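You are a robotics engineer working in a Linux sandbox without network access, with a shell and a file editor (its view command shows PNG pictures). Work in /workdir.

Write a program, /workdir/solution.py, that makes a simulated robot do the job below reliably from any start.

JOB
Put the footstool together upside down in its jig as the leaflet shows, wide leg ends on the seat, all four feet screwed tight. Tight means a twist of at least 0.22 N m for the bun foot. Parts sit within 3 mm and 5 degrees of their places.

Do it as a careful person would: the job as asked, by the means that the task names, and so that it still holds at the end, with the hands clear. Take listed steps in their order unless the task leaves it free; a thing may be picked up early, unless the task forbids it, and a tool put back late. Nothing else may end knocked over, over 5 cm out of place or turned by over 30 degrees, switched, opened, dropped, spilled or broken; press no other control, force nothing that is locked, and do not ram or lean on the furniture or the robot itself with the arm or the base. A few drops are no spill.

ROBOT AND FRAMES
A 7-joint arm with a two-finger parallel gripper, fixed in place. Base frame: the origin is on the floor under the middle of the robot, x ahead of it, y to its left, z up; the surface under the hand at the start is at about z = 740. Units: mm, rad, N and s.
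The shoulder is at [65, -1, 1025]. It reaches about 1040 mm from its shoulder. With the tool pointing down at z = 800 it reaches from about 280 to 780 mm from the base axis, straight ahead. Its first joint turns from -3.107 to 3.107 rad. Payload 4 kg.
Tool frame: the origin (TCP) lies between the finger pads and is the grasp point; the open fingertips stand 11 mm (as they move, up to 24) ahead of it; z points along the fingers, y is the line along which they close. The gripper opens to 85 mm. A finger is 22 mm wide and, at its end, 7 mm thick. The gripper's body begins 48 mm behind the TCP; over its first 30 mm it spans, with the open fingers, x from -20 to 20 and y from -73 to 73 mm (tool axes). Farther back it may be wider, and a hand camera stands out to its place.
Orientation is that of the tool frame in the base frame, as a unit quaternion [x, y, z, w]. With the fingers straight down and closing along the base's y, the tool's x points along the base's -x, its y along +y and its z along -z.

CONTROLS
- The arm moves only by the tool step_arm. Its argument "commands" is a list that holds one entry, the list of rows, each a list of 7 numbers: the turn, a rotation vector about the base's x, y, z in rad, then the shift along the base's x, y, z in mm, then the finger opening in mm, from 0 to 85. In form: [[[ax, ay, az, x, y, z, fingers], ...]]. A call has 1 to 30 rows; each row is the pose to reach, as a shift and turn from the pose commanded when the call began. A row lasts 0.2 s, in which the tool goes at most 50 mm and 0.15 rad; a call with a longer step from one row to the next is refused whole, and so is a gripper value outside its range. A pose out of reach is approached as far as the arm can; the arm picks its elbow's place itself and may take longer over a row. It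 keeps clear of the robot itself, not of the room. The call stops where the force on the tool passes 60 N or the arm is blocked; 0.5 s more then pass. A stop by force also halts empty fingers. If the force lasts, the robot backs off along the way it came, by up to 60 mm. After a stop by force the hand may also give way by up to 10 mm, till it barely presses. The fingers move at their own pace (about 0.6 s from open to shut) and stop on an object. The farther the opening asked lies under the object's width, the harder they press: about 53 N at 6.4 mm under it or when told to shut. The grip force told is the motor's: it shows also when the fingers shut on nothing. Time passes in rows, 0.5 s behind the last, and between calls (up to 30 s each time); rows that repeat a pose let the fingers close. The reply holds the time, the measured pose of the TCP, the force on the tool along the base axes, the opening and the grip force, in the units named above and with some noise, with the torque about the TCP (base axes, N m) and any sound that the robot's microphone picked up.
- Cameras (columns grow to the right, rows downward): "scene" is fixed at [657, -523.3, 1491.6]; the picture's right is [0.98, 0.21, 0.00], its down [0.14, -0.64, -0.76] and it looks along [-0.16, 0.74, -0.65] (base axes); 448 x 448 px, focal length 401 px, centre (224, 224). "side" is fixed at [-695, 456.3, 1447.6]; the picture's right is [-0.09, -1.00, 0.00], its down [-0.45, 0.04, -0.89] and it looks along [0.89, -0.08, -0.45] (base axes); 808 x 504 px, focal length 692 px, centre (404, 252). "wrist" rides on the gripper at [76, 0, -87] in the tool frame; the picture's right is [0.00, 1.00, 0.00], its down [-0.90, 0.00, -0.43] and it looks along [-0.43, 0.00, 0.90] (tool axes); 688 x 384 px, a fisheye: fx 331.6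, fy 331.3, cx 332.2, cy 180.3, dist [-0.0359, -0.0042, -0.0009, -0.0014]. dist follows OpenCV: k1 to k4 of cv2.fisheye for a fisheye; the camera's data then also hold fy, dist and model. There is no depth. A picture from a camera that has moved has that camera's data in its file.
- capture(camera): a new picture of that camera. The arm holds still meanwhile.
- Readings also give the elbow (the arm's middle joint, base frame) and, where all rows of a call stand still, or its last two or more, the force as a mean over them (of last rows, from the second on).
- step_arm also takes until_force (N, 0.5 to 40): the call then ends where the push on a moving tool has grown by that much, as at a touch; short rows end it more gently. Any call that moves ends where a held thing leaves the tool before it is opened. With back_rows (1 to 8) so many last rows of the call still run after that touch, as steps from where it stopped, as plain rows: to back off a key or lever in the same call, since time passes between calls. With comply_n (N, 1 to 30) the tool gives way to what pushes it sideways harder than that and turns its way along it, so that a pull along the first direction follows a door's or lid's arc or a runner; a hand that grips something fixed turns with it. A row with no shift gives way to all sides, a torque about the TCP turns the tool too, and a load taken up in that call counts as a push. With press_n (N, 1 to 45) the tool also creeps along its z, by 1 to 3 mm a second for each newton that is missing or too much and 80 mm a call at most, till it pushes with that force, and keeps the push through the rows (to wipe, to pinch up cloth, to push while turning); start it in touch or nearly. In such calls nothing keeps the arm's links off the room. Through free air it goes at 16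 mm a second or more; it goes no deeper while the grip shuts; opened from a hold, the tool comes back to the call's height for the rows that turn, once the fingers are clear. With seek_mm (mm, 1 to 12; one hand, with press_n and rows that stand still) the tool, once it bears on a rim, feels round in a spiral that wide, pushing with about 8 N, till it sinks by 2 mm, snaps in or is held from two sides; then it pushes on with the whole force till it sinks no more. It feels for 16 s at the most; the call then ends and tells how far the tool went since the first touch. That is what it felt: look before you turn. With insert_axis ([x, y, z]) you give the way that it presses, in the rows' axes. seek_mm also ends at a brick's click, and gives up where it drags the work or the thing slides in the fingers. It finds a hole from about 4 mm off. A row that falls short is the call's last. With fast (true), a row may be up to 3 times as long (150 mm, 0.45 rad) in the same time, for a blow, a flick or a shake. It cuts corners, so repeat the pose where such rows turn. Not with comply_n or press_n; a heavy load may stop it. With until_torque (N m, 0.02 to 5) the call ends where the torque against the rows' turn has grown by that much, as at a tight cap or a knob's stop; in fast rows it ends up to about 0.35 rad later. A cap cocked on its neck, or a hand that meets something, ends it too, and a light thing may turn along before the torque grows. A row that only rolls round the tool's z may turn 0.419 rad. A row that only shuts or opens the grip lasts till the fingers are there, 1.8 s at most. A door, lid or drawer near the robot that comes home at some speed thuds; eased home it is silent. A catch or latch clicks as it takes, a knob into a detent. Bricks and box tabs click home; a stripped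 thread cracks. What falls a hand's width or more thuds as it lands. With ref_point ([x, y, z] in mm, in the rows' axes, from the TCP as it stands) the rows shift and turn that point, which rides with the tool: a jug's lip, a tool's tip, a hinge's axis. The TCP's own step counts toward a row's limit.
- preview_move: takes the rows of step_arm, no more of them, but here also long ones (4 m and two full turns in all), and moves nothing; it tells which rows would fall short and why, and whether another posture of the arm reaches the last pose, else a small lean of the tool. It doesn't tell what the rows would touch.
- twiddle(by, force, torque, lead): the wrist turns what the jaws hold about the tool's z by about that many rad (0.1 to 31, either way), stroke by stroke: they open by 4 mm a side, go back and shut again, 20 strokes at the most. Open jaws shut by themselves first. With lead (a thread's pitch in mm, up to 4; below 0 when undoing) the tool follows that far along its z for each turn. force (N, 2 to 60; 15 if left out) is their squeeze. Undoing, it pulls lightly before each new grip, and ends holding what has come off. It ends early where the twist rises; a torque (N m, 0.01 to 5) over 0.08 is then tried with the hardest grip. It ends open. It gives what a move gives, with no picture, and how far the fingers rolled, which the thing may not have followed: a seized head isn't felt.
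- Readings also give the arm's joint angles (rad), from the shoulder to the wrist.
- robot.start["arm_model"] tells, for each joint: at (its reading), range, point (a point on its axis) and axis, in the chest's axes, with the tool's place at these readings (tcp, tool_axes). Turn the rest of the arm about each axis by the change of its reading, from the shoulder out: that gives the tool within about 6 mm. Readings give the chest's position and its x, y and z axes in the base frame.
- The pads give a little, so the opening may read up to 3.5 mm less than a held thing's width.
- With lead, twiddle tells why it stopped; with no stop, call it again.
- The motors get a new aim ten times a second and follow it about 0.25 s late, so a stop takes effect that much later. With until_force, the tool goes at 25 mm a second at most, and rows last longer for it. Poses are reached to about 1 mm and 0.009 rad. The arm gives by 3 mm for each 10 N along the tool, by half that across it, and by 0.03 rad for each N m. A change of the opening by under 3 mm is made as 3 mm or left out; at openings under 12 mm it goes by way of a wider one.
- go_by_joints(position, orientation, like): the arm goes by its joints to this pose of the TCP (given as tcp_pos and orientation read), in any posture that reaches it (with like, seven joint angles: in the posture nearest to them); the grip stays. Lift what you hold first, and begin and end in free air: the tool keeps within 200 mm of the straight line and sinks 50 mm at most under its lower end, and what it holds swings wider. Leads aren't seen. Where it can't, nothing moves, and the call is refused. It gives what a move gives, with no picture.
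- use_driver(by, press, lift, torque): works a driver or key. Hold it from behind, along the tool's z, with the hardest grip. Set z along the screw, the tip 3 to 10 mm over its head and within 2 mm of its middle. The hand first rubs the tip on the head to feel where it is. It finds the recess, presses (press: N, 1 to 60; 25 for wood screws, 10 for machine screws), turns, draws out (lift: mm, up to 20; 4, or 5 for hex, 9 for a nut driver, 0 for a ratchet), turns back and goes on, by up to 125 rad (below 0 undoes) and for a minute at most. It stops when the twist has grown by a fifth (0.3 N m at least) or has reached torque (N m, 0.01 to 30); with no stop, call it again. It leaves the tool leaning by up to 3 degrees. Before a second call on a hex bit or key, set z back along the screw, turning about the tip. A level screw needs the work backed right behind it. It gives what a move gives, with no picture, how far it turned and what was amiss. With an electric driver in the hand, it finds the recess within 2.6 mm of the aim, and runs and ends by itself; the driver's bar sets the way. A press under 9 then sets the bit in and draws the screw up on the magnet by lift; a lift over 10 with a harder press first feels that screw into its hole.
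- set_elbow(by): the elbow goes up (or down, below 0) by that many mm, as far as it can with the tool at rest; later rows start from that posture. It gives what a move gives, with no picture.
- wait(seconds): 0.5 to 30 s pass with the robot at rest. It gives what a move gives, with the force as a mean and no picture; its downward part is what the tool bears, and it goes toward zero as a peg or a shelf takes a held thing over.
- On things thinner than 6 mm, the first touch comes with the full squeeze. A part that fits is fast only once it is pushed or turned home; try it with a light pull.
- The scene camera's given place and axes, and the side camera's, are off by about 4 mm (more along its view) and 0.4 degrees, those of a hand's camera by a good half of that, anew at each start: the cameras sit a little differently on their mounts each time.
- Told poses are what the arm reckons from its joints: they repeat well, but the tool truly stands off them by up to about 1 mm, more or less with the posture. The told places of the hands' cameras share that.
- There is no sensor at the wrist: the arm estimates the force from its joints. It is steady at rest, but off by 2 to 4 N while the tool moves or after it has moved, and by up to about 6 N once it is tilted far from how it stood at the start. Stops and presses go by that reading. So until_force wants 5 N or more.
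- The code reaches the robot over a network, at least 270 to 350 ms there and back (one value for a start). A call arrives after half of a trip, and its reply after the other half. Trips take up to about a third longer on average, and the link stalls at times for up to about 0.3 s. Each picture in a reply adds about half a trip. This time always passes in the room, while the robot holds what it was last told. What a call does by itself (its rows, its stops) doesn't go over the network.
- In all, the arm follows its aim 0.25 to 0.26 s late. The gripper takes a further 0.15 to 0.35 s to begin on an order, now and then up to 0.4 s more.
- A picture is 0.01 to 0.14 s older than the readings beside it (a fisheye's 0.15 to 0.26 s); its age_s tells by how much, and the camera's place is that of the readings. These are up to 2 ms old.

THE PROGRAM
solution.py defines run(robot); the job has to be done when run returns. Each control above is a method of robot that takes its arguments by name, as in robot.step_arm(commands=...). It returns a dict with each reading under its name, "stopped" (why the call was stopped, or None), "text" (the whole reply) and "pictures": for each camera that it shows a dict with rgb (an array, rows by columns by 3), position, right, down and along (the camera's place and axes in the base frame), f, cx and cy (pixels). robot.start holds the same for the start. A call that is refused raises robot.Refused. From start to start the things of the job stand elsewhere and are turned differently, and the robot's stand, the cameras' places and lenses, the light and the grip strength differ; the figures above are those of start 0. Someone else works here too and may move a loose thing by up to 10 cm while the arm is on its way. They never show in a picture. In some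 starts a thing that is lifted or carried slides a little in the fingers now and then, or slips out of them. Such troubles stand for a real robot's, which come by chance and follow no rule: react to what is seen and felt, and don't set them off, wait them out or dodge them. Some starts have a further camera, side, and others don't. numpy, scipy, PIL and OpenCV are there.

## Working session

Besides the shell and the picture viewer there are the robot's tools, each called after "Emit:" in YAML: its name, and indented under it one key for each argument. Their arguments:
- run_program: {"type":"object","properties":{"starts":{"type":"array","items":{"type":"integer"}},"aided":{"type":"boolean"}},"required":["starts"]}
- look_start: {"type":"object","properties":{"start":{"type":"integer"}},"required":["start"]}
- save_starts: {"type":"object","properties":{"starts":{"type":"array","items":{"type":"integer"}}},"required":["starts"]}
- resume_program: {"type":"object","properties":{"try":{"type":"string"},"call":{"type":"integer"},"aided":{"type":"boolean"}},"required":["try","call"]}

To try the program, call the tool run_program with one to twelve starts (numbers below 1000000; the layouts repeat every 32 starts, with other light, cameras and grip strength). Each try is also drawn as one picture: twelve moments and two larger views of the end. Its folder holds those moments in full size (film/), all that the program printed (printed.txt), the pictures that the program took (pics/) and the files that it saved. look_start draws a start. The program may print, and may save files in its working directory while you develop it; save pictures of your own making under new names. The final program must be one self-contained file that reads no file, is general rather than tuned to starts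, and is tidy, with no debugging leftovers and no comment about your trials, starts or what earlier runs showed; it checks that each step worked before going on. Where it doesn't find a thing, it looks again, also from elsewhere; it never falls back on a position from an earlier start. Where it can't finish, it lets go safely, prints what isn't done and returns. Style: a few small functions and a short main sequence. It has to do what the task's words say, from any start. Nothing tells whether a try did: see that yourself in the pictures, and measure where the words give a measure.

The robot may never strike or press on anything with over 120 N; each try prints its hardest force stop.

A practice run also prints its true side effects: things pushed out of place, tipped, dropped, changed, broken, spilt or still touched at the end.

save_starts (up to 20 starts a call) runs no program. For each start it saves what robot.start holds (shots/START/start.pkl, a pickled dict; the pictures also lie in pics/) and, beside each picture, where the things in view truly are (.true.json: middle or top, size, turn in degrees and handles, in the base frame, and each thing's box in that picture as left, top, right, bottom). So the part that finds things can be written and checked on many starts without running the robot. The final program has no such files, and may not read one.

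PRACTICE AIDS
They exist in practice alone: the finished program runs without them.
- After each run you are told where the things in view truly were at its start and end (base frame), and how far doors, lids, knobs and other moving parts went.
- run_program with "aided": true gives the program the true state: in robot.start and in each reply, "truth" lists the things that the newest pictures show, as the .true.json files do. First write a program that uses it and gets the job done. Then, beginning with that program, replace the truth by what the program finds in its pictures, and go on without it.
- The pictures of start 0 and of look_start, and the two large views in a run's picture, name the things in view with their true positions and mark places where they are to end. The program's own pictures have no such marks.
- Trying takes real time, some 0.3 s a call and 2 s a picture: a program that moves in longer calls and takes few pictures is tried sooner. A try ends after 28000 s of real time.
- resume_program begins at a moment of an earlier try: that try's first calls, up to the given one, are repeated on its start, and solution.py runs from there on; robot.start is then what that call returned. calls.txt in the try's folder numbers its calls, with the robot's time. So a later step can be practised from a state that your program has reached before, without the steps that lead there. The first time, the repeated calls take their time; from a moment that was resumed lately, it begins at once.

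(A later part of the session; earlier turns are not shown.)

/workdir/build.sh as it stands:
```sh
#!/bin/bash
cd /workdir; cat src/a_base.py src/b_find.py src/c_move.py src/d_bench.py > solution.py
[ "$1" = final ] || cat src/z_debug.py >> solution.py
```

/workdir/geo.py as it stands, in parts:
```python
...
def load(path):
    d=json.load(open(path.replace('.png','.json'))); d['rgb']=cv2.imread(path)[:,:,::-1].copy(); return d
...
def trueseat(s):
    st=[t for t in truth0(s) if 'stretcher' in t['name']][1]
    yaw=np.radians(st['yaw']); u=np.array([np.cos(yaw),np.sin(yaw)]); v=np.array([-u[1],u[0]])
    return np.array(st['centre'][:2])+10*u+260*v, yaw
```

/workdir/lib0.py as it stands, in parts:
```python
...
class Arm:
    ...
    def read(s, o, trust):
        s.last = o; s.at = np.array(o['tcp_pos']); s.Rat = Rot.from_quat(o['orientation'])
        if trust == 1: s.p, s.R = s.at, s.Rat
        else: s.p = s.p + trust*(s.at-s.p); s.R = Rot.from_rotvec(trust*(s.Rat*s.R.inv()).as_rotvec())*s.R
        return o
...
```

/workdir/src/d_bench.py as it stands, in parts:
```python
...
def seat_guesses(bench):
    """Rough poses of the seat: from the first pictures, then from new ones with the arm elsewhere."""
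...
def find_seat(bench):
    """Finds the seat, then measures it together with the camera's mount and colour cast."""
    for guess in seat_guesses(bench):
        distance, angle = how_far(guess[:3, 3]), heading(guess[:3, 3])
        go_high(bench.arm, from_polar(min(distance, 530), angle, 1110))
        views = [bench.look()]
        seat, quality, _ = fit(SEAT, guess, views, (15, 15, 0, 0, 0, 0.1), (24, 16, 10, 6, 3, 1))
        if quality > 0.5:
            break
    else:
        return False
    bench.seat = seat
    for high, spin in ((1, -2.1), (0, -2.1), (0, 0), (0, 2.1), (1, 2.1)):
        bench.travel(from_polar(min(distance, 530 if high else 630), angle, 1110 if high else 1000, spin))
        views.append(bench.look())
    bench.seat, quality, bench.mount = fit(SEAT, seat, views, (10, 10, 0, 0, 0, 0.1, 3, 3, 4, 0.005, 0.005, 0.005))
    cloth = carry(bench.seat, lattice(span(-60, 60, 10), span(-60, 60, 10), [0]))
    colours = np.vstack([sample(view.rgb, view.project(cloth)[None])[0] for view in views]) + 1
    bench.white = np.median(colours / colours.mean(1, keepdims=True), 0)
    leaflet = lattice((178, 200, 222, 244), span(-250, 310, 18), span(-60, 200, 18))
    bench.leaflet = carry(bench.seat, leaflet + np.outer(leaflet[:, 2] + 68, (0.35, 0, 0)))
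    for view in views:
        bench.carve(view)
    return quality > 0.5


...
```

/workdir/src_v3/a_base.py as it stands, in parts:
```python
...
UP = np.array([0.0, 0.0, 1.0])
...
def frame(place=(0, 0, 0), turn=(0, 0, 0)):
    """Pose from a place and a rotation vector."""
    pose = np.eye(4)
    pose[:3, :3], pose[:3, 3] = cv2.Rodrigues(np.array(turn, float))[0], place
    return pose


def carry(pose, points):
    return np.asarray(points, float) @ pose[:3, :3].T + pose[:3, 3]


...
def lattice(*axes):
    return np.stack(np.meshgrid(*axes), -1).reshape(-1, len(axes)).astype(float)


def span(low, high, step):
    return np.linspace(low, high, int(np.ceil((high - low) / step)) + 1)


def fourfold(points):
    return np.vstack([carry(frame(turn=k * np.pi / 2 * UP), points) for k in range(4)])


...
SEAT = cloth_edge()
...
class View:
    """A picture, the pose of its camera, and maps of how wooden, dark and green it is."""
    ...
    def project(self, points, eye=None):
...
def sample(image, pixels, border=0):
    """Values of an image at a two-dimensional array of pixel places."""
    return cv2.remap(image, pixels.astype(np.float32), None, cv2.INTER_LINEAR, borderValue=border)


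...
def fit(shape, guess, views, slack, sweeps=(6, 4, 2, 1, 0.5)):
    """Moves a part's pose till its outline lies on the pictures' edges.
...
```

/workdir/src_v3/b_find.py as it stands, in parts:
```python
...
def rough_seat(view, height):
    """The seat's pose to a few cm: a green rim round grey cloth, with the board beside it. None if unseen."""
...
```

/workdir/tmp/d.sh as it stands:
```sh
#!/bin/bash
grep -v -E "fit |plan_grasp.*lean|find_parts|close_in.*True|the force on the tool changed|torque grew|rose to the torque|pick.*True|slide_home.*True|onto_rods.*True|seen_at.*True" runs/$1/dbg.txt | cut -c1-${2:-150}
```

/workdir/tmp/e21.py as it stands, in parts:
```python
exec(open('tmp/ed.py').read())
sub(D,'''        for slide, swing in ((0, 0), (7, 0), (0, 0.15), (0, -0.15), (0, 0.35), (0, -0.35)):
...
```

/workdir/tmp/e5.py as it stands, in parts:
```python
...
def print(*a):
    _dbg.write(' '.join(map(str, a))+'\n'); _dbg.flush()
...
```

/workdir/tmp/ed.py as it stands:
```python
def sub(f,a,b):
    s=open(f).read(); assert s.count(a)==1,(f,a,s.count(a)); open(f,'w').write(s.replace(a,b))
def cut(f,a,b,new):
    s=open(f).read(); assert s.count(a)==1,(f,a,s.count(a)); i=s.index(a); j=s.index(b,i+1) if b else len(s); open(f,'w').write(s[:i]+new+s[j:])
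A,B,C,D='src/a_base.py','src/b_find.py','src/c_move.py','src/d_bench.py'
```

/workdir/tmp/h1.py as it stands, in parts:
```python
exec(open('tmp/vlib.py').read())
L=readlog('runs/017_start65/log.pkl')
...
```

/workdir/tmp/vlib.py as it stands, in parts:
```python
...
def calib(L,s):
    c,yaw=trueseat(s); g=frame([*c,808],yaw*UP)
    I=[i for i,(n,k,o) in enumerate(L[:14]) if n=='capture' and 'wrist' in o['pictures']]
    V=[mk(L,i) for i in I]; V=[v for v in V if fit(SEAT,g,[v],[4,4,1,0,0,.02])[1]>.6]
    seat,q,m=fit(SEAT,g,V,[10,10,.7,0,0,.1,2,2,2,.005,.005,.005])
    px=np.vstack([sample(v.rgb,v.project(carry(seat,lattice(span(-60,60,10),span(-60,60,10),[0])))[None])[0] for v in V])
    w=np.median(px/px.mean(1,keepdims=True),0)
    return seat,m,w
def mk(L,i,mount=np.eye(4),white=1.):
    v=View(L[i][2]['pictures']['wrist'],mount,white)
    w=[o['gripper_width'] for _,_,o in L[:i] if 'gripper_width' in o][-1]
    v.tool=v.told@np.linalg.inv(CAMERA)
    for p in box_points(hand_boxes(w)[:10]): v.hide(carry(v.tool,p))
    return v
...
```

View /workdir/tmp/a.png

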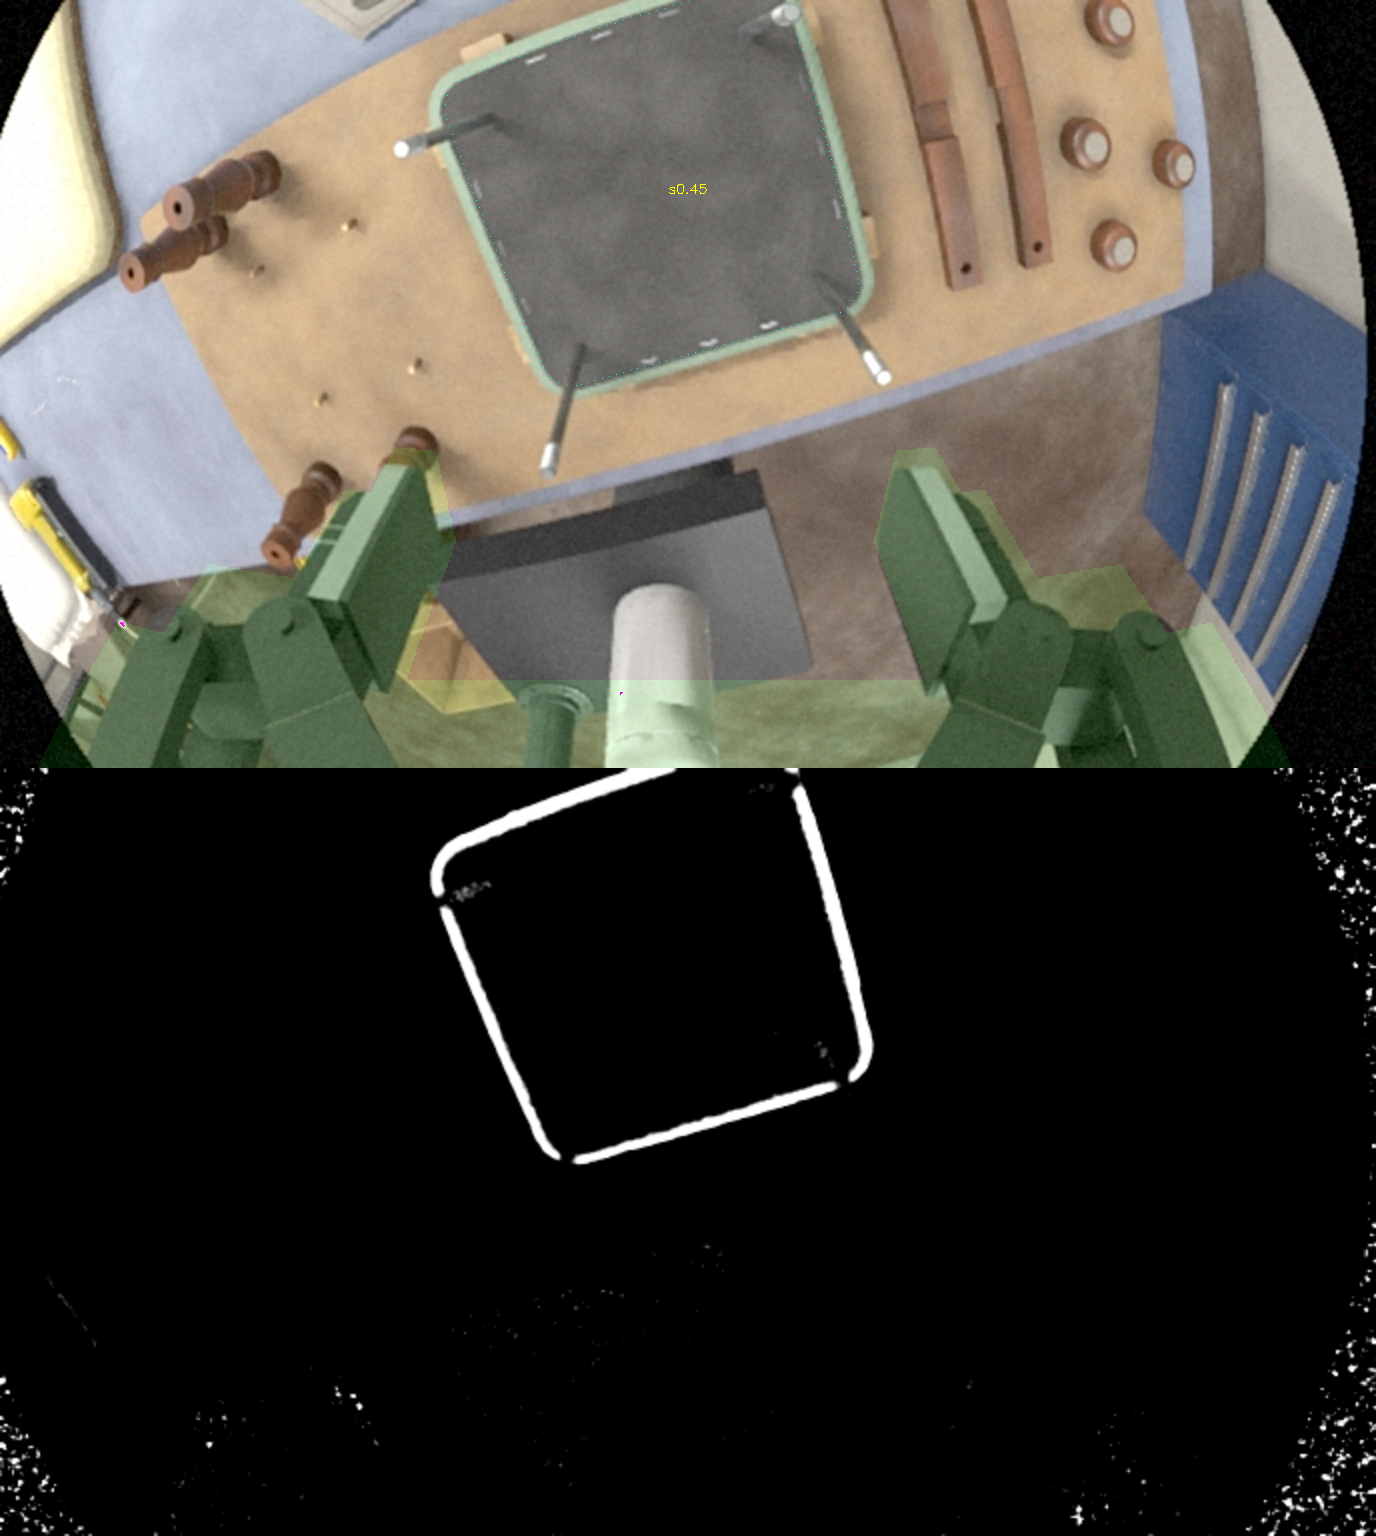

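```bash
cd /workdir && cat > tmp/e22.py <<'EOF'
exec(open('tmp/ed.py').read())
sub(D,'''    for guess in seat_guesses(bench):
        distance,''','''    slack = (15, 15, 0, 0, 0, 0.1, 3, 3, 4, 0.005, 0.005, 0.005)
    for guess in seat_guesses(bench):
        distance,''')
sub(D,"views, (15, 15, 0, 0, 0, 0.1), (24,","views, slack, (24,")
sub(D,"fit(SEAT, seat, views, (10, 10, 0, 0, 0, 0.1, 3, 3, 4, 0.005, 0.005, 0.005))","fit(SEAT, seat, views, slack)")
EOF
python tmp/e22.py; cat > tmp/h2.py <<'EOF'
exec(open('tmp/vlib.py').read())
import glob
for r in sorted(glob.glob('runs/01[137]_*/log.pkl')):
    f=open(r,'rb'); L=[pickle.load(f) for _ in range(4)]; n=int(r.split('start')[1].split('/')[0])
    if L[3][0]!='capture': print(r,'skip'); continue
    c,yaw=trueseat(n%32); v=mk(L,3); out=[]
    G=[rough_seat(View(p),808) for p in L[0][2]['pictures'].values()]
    for g in G:
        if g is None: out.append('none'); continue
        s,q,m=fit(SEAT,g,[v],(15,15,0,0,0,.1,3,3,4,.005,.005,.005),(24,16,10,6,3,1)); out.append(f'{np.linalg.norm(g[:2,3]-c):.0f}>{np.linalg.norm(s[:2,3]-c):.0f} q{q:.2f}')
    seat=frame([*c,808],yaw*UP)
    cloth=np.median(sample(v.rgb,v.project(carry(seat,lattice(span(-60,60,10),span(-60,60,10),[0])))[None])[0],0)
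    rim=np.median(sample(v.rgb,v.project(carry(seat,fourfold(lattice([111],span(-60,60,10),[0]))))[None])[0],0); lg=np.log(rim+8)
    print(r[5:-8],out,cloth.round(),(cloth/cloth.mean()).round(2),'green',round(min(lg[1]-lg[0],lg[1]-lg[2]),3))
EOF
OMP_NUM_THREADS=1 python tmp/h2.py; for r in runs/017_*; do echo == $r; tmp/d.sh $(basename $r) | grep -v -E "install .*True|screw .*True|find_seat|withdraw|\] end" ; done
```

```text
011_start0 ['12>3 q0.91', '3>4 q0.91', '1>4 q0.91'] [62. 59. 55.] [1.05 1.   0.94] green 0.003
011_start1 ['10>2 q0.93', '2>2 q0.93', '10>2 q0.93'] [52. 50. 47.] [1.04 1.01 0.94] green 0.11
011_start2 ['19>3 q0.90', '6>2 q0.90', '10>2 q0.90'] [57. 56. 53.] [1.03 1.01 0.96] green 0.16
011_start23 ['6>3 q0.94', '2>3 q0.94', '14>3 q0.94'] [68. 66. 64.] [1.03 1.   0.97] green 0.111
011_start6 ['10>2 q0.94', '2>2 q0.94', '5>2 q0.94'] [67. 66. 64.] [1.02 1.01 0.97] green 0.166
011_start9 ['16>3 q0.94', '2>2 q0.94', '10>2 q0.94'] [47. 45. 44.] [1.04 0.99 0.97] green 0.066
013_start36 ['0>1 q0.90', '4>1 q0.90', '9>1 q0.90'] [65. 61. 56.] [1.06 1.01 0.93] green 0.091
013_start42 ['4>0 q0.97', '6>1 q0.97', '5>1 q0.97'] [53. 57. 56.] [0.96 1.02 1.01] green 0.149
013_start45 ['5>1 q0.92', '5>1 q0.92', 'none'] [58. 57. 53.] [1.04 1.01 0.95] green 0.055
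013_start47 ['5>2 q0.92', '3>3 q0.92', '11>3 q0.92'] [55. 52. 48.] [1.07 1.   0.93] green 0.114
013_start52 ['8>1 q0.96', 'none', 'none'] [89. 89. 89.] [1. 1. 1.] green 0.121
013_start56 ['11>1 q0.97', '3>1 q0.97', '8>1 q0.97'] [58. 59. 59.] [1. 1. 1.] green 0.135
013_start61 ['12>2 q0.96', '2>2 q0.96', '5>2 q0.96'] [46. 47. 46.] [0.99 1.02 0.99] green 0.164
013_start62 ['12>1 q0.98', '1>1 q0.98', '6>1 q0.98'] [65. 65. 61.] [1.02 1.02 0.96] green 0.151
017_start64 ['9>1 q0.94', '7>2 q0.94', 'none'] [54. 54. 53.] [1.   1.01 0.99] green 0.157
017_start65 ['2>2 q0.93', '2>2 q0.93', 'none'] [76. 74. 70.] [1.03 1.01 0.96] green 0.102
017_start66 ['9>4 q0.92', '4>4 q0.92', '5>3 q0.92'] [66. 64. 61.] [1.04 1.   0.95] green 0.127
017_start70 ['8>4 q0.94', 'none', '10>3 q0.94'] [49. 57. 61.] [0.89 1.02 1.09] green 0.042
017_start71 ['9>3 q0.97', '6>3 q0.97', '11>3 q0.97'] [50. 50. 47.] [1.02 1.02 0.96] green 0.161
017_start76 ['8>2 q0.92', '7>2 q0.92', '5>2 q0.92'] [52. 51. 51.] [1.01 0.99 0.99] green 0.085
017_start78 ['16>2 q0.97', '1>1 q0.97', '3>1 q0.97'] [43. 47. 48.] [0.94 1.02 1.05] green 0.125
017_start80 ['15>3 q0.91', '4>4 q0.92', '5>4 q0.92'] [46. 45. 42.] [1.04 1.01 0.95] green 0.125
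017_start82 ['9>1 q0.92', '8>2 q0.92', '8>2 q0.92'] [56. 55. 54.] [1.02 1.01 0.98] green 0.122
017_start87 ['11>3 q0.95', '2>2 q0.95', '4>2 q0.95'] [57. 57. 56.] [1.01 1.   0.99] green 0.122
017_start89 ['4>1 q0.97', '1>1 q0.97', '12>1 q0.97'] [45. 44. 41.] [1.04 1.01 0.95] green 0.138
017_start91 ['8>3 q0.96', '5>2 q0.96', '8>2 q0.96'] [66. 65. 60.] [1.04 1.02 0.94] green 0.168
== runs/017_start64
[88 t172] plan_grasp stretcher[653. 195. 760.] up1.00 q0.74 -> None (0.0s)
[173 t395]    stop: stopped in row 2: it sank and bears again, or is held from two sides;  [522.0, 227.5, 964.7] [0.1, -1.3, 0.5]
[204 t510] onto_rods [ 78.  78. 145.] -> False (0.4s)
[208 t521] park  -> None (0.3s)
[213 t532] recover  -> None (0.1s)
[217 t537] seen_at foot -> False (0.1s)
[235 t572]    stop: stopped in row 2: it sank and bears again, or is held from two sides;  [522.9, 448.2, 965.0] [-1.0, 1.3, 0.3]
[257 t682] plan_grasp foot[893. 196. 753.] up0.78 q0.83 -> None (0.0s)
[257 t682] pick foot[894. 197. 762.] up0.81 q0.67 -> False (0.8s)
[277 t729] park  -> None (0.1s)
[315 t847] recover  -> None (0.0s)
== runs/017_start65
== runs/017_start66
[86 t167] plan_grasp stretcher[735. 184. 757.] up1.00 q0.80 -> None (0.0s)
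[263 t756] recover  -> None (0.0s)
== runs/017_start70
[86 t184] park  -> None (0.2s)
[99 t213] park  -> None (0.3s)
[121 t252] plan_grasp stretcher[665.  44. 760.] up1.00 q0.90 -> None (0.0s)
[129 t273] close_in stretcher[618.  89. 760.] up1.00 q0.90 N -> False (0.1s)
[213 t464]    stop: stopped in row 2: it sank and bears again, or is held from two sides;  [488.0, 123.1, 965.2] [0.2, 1.0, 1.5]
[282 t685]    stop: stopped in row 2: it sank and bears again, or is held from two sides;  [374.1, 233.8, 964.6] [-1.1, 1.6, 1.6]
[306 t775] recover  -> None (0.0s)
== runs/017_start71
[87 t168] plan_grasp stretcher[582. 195. 760.] up1.00 q0.66 -> None (0.0s)
[211 t512]    stop: stopped in row 2: it sank and bears again, or is held from two sides;  [450.4, 446.5, 965.1] [-0.1, 0.7, 0.8]
[244 t627] park  -> None (0.2s)
[283 t740] recover  -> None (0.0s)
== runs/017_start76
[88 t166] plan_grasp stretcher[736. 114. 760.] up1.00 q0.78 -> None (0.0s)
[209 t495]    stop: stopped in row 2: it sank and bears again, or is held from two sides;  [558.3, 412.9, 965.2] [0.1, -1.2, 3.9]
[241 t610] park  -> None (0.1s)
[279 t723] recover  -> None (0.0s)
== runs/017_start78
[85 t161] plan_grasp stretcher[632.  80. 760.] up1.00 q0.68 -> None (0.0s)
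[169 t369]    stop: stopped in row 2: it sank and bears again, or is held from two sides;  [451.2, 157.4, 965.1] [1.7, -0.6, -1.0]
[236 t593] park  -> None (0.2s)
[276 t705] recover  -> None (0.0s)
== runs/017_start80
[95 t172] plan_grasp stretcher[584. 126. 760.] up1.00 q0.73 -> None (0.0s)
[217 t486]    stop: stopped in row 2: it sank and bears again, or is held from two sides;  [451.0, 377.0, 964.9] [1.1, -1.2, 1.8]
[280 t702] recover  -> None (0.0s)
== runs/017_start82
[58 t117]    stop: stopped in row 13: the held thing left the tool; the commanded pose is [477.8, 79.2, 1070.7] [-1.0, 0.2, -0.6]
[58 t117]    NOTE heard thud
[58 t117] onto_rods UPSET the part slipped out
[63 t125] recover  -> None (0.0s)
[67 t129] seen_at leg -> False (0.2s)
[98 t196] park  -> None (0.6s)
[110 t222]    stop: stopped in row 4: the held thing left the tool; the commanded pose is  [474.2, 303.4, 897.6] [1.4, 0.1, 0.5]
[110 t222] park UPSET the part slipped out
[115 t250] recover  -> None (0.1s)
[119 t256] seen_at leg -> False (0.2s)
[140 t322] park  -> None (0.2s)
[160 t368] plan_grasp stretcher[ 451. -274.  760.] up1.00 q0.70 -> None (0.0s)
[214 t466]    stop: stopped in row 2: it sank and bears again, or is held from two sides;  [537.1, -157.9, 965.3] [-1.0, -0.1, 2.4]
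[286 t704] onto_rods [ 78.  78. 145.] -> False (0.4s)
[290 t714] park  -> None (0.2s)
[295 t725] recover  -> None (0.1s)
[299 t731] seen_at foot -> False (0.1s)
[317 t766]    stop: stopped in row 2: it sank and bears again, or is held from two sides;  [536.5, -3.0, 965.4] [-0.3, 0.0, 1.7]
[378 t983] recover  -> None (0.0s)
== runs/017_start87
[87 t159] plan_grasp stretcher[772.  79. 760.] up1.00 q0.89 -> None (0.0s)
[234 t602] park  -> None (0.2s)
[272 t715] recover  -> None (0.0s)
== runs/017_start89
[91 t180] plan_grasp stretcher[548. 160. 760.] up1.00 q0.67 -> None (0.0s)
[246 t625] onto_rods [-78.  78. 145.] -> False (0.6s)
[250 t636] park  -> None (0.2s)
[255 t646] recover  -> None (0.1s)
[259 t651] seen_at foot -> False (0.1s)
[300 t785] recover  -> None (0.0s)
== runs/017_start91
[109 t198] plan_grasp stretcher[547. 157. 760.] up1.00 q0.69 -> None (0.0s)
[287 t743] recover  -> None (0.0s)
```

```bash
cd /workdir && w(){ awk -F'[][ ]' -v a=$2 -v b=$3 '{n=$2+0; if (n>=a && n<=b) print}' runs/$1/dbg.txt | cut -c1-170; echo; }; w 017_start64 190 208; w 017_start82 275 290; w 017_start89 232 250; w 017_start82 50 58;  w 017_start82 98 110
```

```text
[192 t486]       fit foot [524.6 228.6 948.2] moved [-0.2  0.4  0.2] [0.01 0.01 0.  ] q0.76 
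[192 t486] seen_at foot -> True (0.1s)
[192 t486] screw [-78. -78. 145.] -> True (0.5s)
[194 t489] find_parts [524.4  338.78 808.  ] -> foot[585. -38. 762.] up0.84 q0.73; foot[894. 197. 763.] up0.78 q0.57 (2.8s)
[194 t489] plan_grasp foot[585. -38. 762.] up0.84 q0.73 -> lean 0.43 roll 0.84 pitch -0.15 z 12 open 66 (0.0s)
[196 t495] find_parts [524.4  338.78 808.  ] -> foot[584. -37. 762.] up0.82 q0.87 (1.2s)
[196 t495] plan_grasp foot[584. -37. 762.] up0.82 q0.87 -> lean 0.46 roll 0.82 pitch -0.15 z 12 open 66 (0.0s)
[198 t498]       fit foot [584.1 -37.3 759.8] moved [ 1.5 -0.  -2. ] [-0.01  0.01 -0.  ] q0.80 
[200 t501]       fit foot [584.5 -36.9 759.9] moved [ 1.  -0.  -2.2] [-0.01  0.01 -0.  ] q0.70 
[202 t504]       fit foot [584.3 -38.1 757.8] moved [-3.   0.  -3.3] [-0.    0.01  0.  ] q0.79 [0.1 0.  0. ]
[202 t504] close_in foot[584. -37. 762.] up0.82 q0.87 -> True (0.2s)
[202 t504] pick foot[585. -38. 762.] up0.84 q0.73 -> True (1.5s)
[204 t510]       fit foot [525.3 448.8 986.3] moved [ 0.7 -0.   0.5] [ 0.01 -0.06  0.  ] q0.82 [-0.  0.  0.]
[204 t510] onto_rods [ 78.  78. 145.] -> False (0.4s)
[206 t518]    stop: stopped in row 8: the force on the tool changed by as much as was aske [262.1, 450.5, 779.5] [1.0, 1.1, -0.5]
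[207 t519]    stop: stopped in row 1: the force on the tool changed by as much as was aske [262.0, 450.5, 779.5] [1.4, 0.9, -0.3]
[208 t521] park  -> None (0.3s)

[276 t683] find_parts [461.52 -81.61 808.  ] -> foot[ 626. -456.  761.] up0.88 q0.77; foot[ 234. -308.  752.] up0.80 q0.69 (1.6s)
[276 t683] plan_grasp foot[ 234. -308.  752.] up0.80 q0.69 -> lean 0.34 roll 1.10 pitch -0.30 z 15 open 66 (0.0s)
[278 t689] find_parts [461.52 -81.61 808.  ] -> foot[ 238. -313.  763.] up0.79 q0.87 (0.5s)
[278 t689] plan_grasp foot[ 238. -313.  763.] up0.79 q0.87 -> lean 0.36 roll 1.08 pitch -0.30 z 12 open 66 (0.0s)
[280 t692]       fit foot [ 238.  -313.7  760.3] moved [ 1.7  0.3 -1.7] [0.01 0.01 0.  ] q0.64 
[282 t695]       fit foot [ 238.8 -313.7  760.4] moved [ 1.   0.3 -2.1] [ 0.01 -0.    0.  ] q0.72 
[284 t698]       fit foot [ 238.  -314.5  758.3] moved [-2.8 -0.  -3.8] [-0.    0.01  0.  ] q0.69 [-0.1  0.   0. ]
[284 t698] close_in foot[ 238. -313.  763.] up0.79 q0.87 -> True (0.2s)
[284 t698] pick foot[ 234. -308.  752.] up0.80 q0.69 -> True (0.8s)
[286 t704]       fit foot [537.9  -4.  986.4] moved [-0.9  0.   0.7] [ 0.01 -0.14  0.  ] q0.41 [0. 0. 0.]
[286 t704]       fit foot [535.3  -4.  983.9] moved [-1.5  0.   4.9] [ 0.01 -0.14  0.  ] q0.54 [0.3 0.  0. ]
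[286 t704]       fit foot [539.1  -4.1 987.1] moved [-1.8 -0.   2.4] [ 0.01 -0.06  0.  ] q0.41 [-0.4  0.   0. ]
[286 t704]       fit foot [537.3  -4.1 984.7] moved [ 1.  -0.  -1.9] [ 0.    0.02 -0.  ] q0.41 [-0.1  0.   0. ]
[286 t704]       fit foot [544.5  -4.  984.7] moved [ 0. -0.  0.] [ 0. -0.  0.] q0.00 [0. 0. 0.]
[286 t704]       fit foot [535.8  -4.1 983.9] moved [ 3.4 -0.  -3.8] [ 0.01 -0.16  0.  ] q0.37 [-0.4  0.   0. ]
[286 t704]       fit foot [533.1  -4.  980.9] moved [-1.6 -0.   9.6] [ 0.02  0.14 -0.  ] q0.28 [-0.  0.  0.]
[286 t704]       fit foot [542.8  -3.9 970.5] moved [ 0. -0. -0.] [ 0.  0. -0.] q0.00 [-0.1  0.   0. ]
[286 t704]       fit foot [530.5  -4.  979.6] moved [0.5 0.  4.3] [ 0.01 -0.25 -0.  ] q0.33 [0.4 0.  0. ]
[286 t704] onto_rods [ 78.  78. 145.] -> False (0.4s)
[288 t711]    stop: stopped in row 9: the force on the tool changed by as much as was aske [556.4, 191.2, 780.3] [0.2, -1.0, 2.4]
[290 t714] park  -> None (0.2s)

[232 t598] find_parts [417.23 303.12 808.  ] ->  (2.0s)
[234 t602] find_parts [417.23 303.12 808.  ] -> foot[ 515. -113.  752.] up0.82 q0.78 (2.2s)
[234 t602] plan_grasp foot[ 515. -113.  752.] up0.82 q0.78 -> lean 0.30 roll 1.01 pitch -0.30 z 15 open 66 (0.0s)
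[236 t608] find_parts [417.23 303.12 808.  ] -> foot[ 517. -110.  763.] up0.79 q0.84 (1.3s)
[236 t608] plan_grasp foot[ 517. -110.  763.] up0.79 q0.84 -> lean 0.35 roll 1.02 pitch -0.30 z 12 open 66 (0.0s)
[238 t612]       fit foot [ 516.8 -111.1  760.2] moved [ 2.   0.2 -1.6] [-0.01  0.01 -0.  ] q0.57 
[240 t615]       fit foot [ 516.9 -110.5  759.8] moved [ 1.9 -0.2 -2.1] [ 0.   -0.01  0.  ] q0.67 
[242 t617]       fit foot [ 516.7 -110.9  758. ] moved [-3.   0.  -3.8] [-0.01 -0.01  0.  ] q0.64 [0.1 0.  0. ]
[242 t617] close_in foot[ 517. -110.  763.] up0.79 q0.84 -> True (0.1s)
[242 t617] pick foot[ 515. -113.  752.] up0.82 q0.78 -> True (1.5s)
[244 t623]       fit foot [306.3 303.7 986.1] moved [-0.6 -0.  -0. ] [0.   0.01 0.  ] q0.59 [-0.2  0.   0. ]
[244 t623]       fit foot [306.  303.5 986. ] moved [ 1.2 -0.   6.6] [0.01 0.02 0.  ] q0.59 [-0.1  0.   0. ]
[244 t623]       fit foot [306.5 303.9 986.3] moved [-2.5 -0.   1.4] [0.01 0.16 0.  ] q0.56 [-0.1  0.   0. ]
[244 t623]       fit foot [306.2 303.6 986.2] moved [ 1.7 -0.  -0.8] [ 0.   -0.13 -0.  ] q0.56 [-0.2  0.   0. ]
[244 t623]       fit foot [306.8 304.2 986.5] moved [-4.6 -0.   3.5] [ 0.    0.36 -0.  ] q0.55 [-0.1  0.   0. ]
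[244 t623]       fit foot [305.9 303.3 986. ] moved [ 4.6 -0.  -1.7] [ 0.01 -0.32  0.  ] q0.59 [-0.1  0.   0. ]
[244 t623]       fit foot [303.6 301.2 970.8] moved [ 0.3  0.  -1. ] [ 0.   -0.09 -0.  ] q0.17 [0.1 0.  0. ]
[244 t623]       fit foot [305.9 303.5 976.5] moved [-1.2 -0.   7.4] [-0.    0.15 -0.  ] q0.13 [-0.1  0.   0. ]
[244 t623]       fit foot [303.5 301.2 983. ] moved [2.9 0.1 8.7] [-0.03 -0.05 -0.  ] q0.20 [1. 0. 0.]
[244 t623]       fit seat [415.9 303.2 808. ] moved [-0.8  1.   0. ] [ 0.  0. -0.] q0.33 
[246 t625]       fit foot [307.3 303.3 974.3] moved [-0.1 -0.   0.1] [ 0.    0.01 -0.  ] q0.54 [-0.  0.  0.]
[246 t625]       fit foot [306.9 302.9 974. ] moved [ 1.4 -0.   6.5] [0.   0.01 0.  ] q0.52 [-0.1  0.   0. ]
[246 t625]       fit foot [308.8 304.8 975. ] moved [-0.1 -0.   1.6] [-0.01  0.12  0.  ] q0.46 [-0.2  0.   0. ]
[246 t625]       fit foot [307.7 303.7 974.4] moved [ 2.8 -0.  -0.6] [ 0.   -0.15 -0.  ] q0.50 [-0.1  0.   0. ]
[246 t625]       fit foot [308.7 304.7 976.3] moved [-2.4 -0.   4.6] [ 0.02  0.11 -0.  ] q0.66 [-0.  0.  0.]
[246 t625] onto_rods [-78.  78. 145.] -> False (0.6s)
[248 t632]    stop: stopped in row 9: the force on the tool changed by as much as was aske [295.8, 449.1, 781.4] [0.0, 1.1, 0.8]
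[249 t634]    stop: stopped in row 2: the force on the tool changed by as much as was aske [296.1, 449.2, 781.4] [-0.2, 0.7, -0.2]
[250 t636] park  -> None (0.2s)

[51 t104] find_parts [461.12 -80.89 808.  ] -> leg[283. 184. 807.] up1.00 q0.98 (0.9s)
[51 t104] plan_grasp leg[283. 184. 807.] up1.00 q0.98 -> lean 0.00 roll 0.00 pitch 0.00 z 49 open 54 (0.0s)
[53 t107]       fit leg [282.7 184.1 807.3] moved [0.4 0.2 0.3] [-0. -0. -0.] q0.92 
[55 t110]       fit leg [282.9 184.3 806.8] moved [ 0.7  0.2 -0.2] [-0.  0.  0.] q0.83 
[57 t113]       fit leg [283.2 183.8 806.6] moved [ 0.2  0.  -0.9] [ 0.01 -0.    0.  ] q0.84 [0.2 0.  0. ]
[57 t113] close_in leg[283. 184. 807.] up1.00 q0.98 -> True (0.2s)
[57 t113] pick leg[284. 185. 807.] up1.00 q0.72 -> True (1.3s)
[58 t117]    stop: stopped in row 13: the held thing left the tool; the commanded pose is [477.8, 79.2, 1070.7] [-1.0, 0.2, -0.6]
[58 t117]    NOTE heard thud
[58 t117] onto_rods UPSET the part slipped out

[98 t196] park  -> None (0.6s)
[101 t205] withdraw  -> None (0.2s)
[101 t205] plan_grasp leg[533. 305. 771.] up-0.06 q1.00 -> lean 0.88 roll -0.63 pitch -0.75 z 55 open 54 (0.0s)
[103 t208] find_parts [461.43 -79.61 808.  ] -> leg[533. 302. 772.] up-0.09 q0.88 (1.0s)
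[103 t208] plan_grasp leg[533. 302. 772.] up-0.09 q0.88 -> lean 0.91 roll -0.64 pitch -0.75 z 57 open 54 (0.0s)
[105 t212]       fit leg [533.6 302.2 769.6] moved [ 2.2  0.2 -0.4] [ 0.   -0.01  0.  ] q0.95 
[107 t215]       fit leg [533.4 302.4 769.9] moved [ 1.9  0.1 -0.2] [-0.   -0.02  0.  ] q0.83 
[109 t218]       fit leg [534.1 302.3 769.9] moved [-2.2 -0.  -0.8] [-0.    0.04 -0.  ] q0.75 [-0.1  0.   0. ]
[109 t218] close_in leg[533. 302. 772.] up-0.09 q0.88 -> True (0.2s)
[109 t218] pick leg[533. 305. 771.] up-0.06 q1.00 -> True (1.3s)
[110 t222]    stop: stopped in row 4: the held thing left the tool; the commanded pose is  [474.2, 303.4, 897.6] [1.4, 0.1, 0.5]
[110 t222] park UPSET the part slipped out
```

```bash
cd /workdir && ./build.sh && awk 'length>116' src/[a-d]*.py; OMP_NUM_THREADS=1 python tmp/fake.py 1 | cut -c1-250
```

```text
== layout 1 The footstool is assembled and its feet are tight.
   sim 533 calls 260 real 38 warn [] fails {'plan_grasp': 1} parks 0 z [863, 863, 863, 863, 926, 926, 948, 948, 948, 948] [True, False]
```

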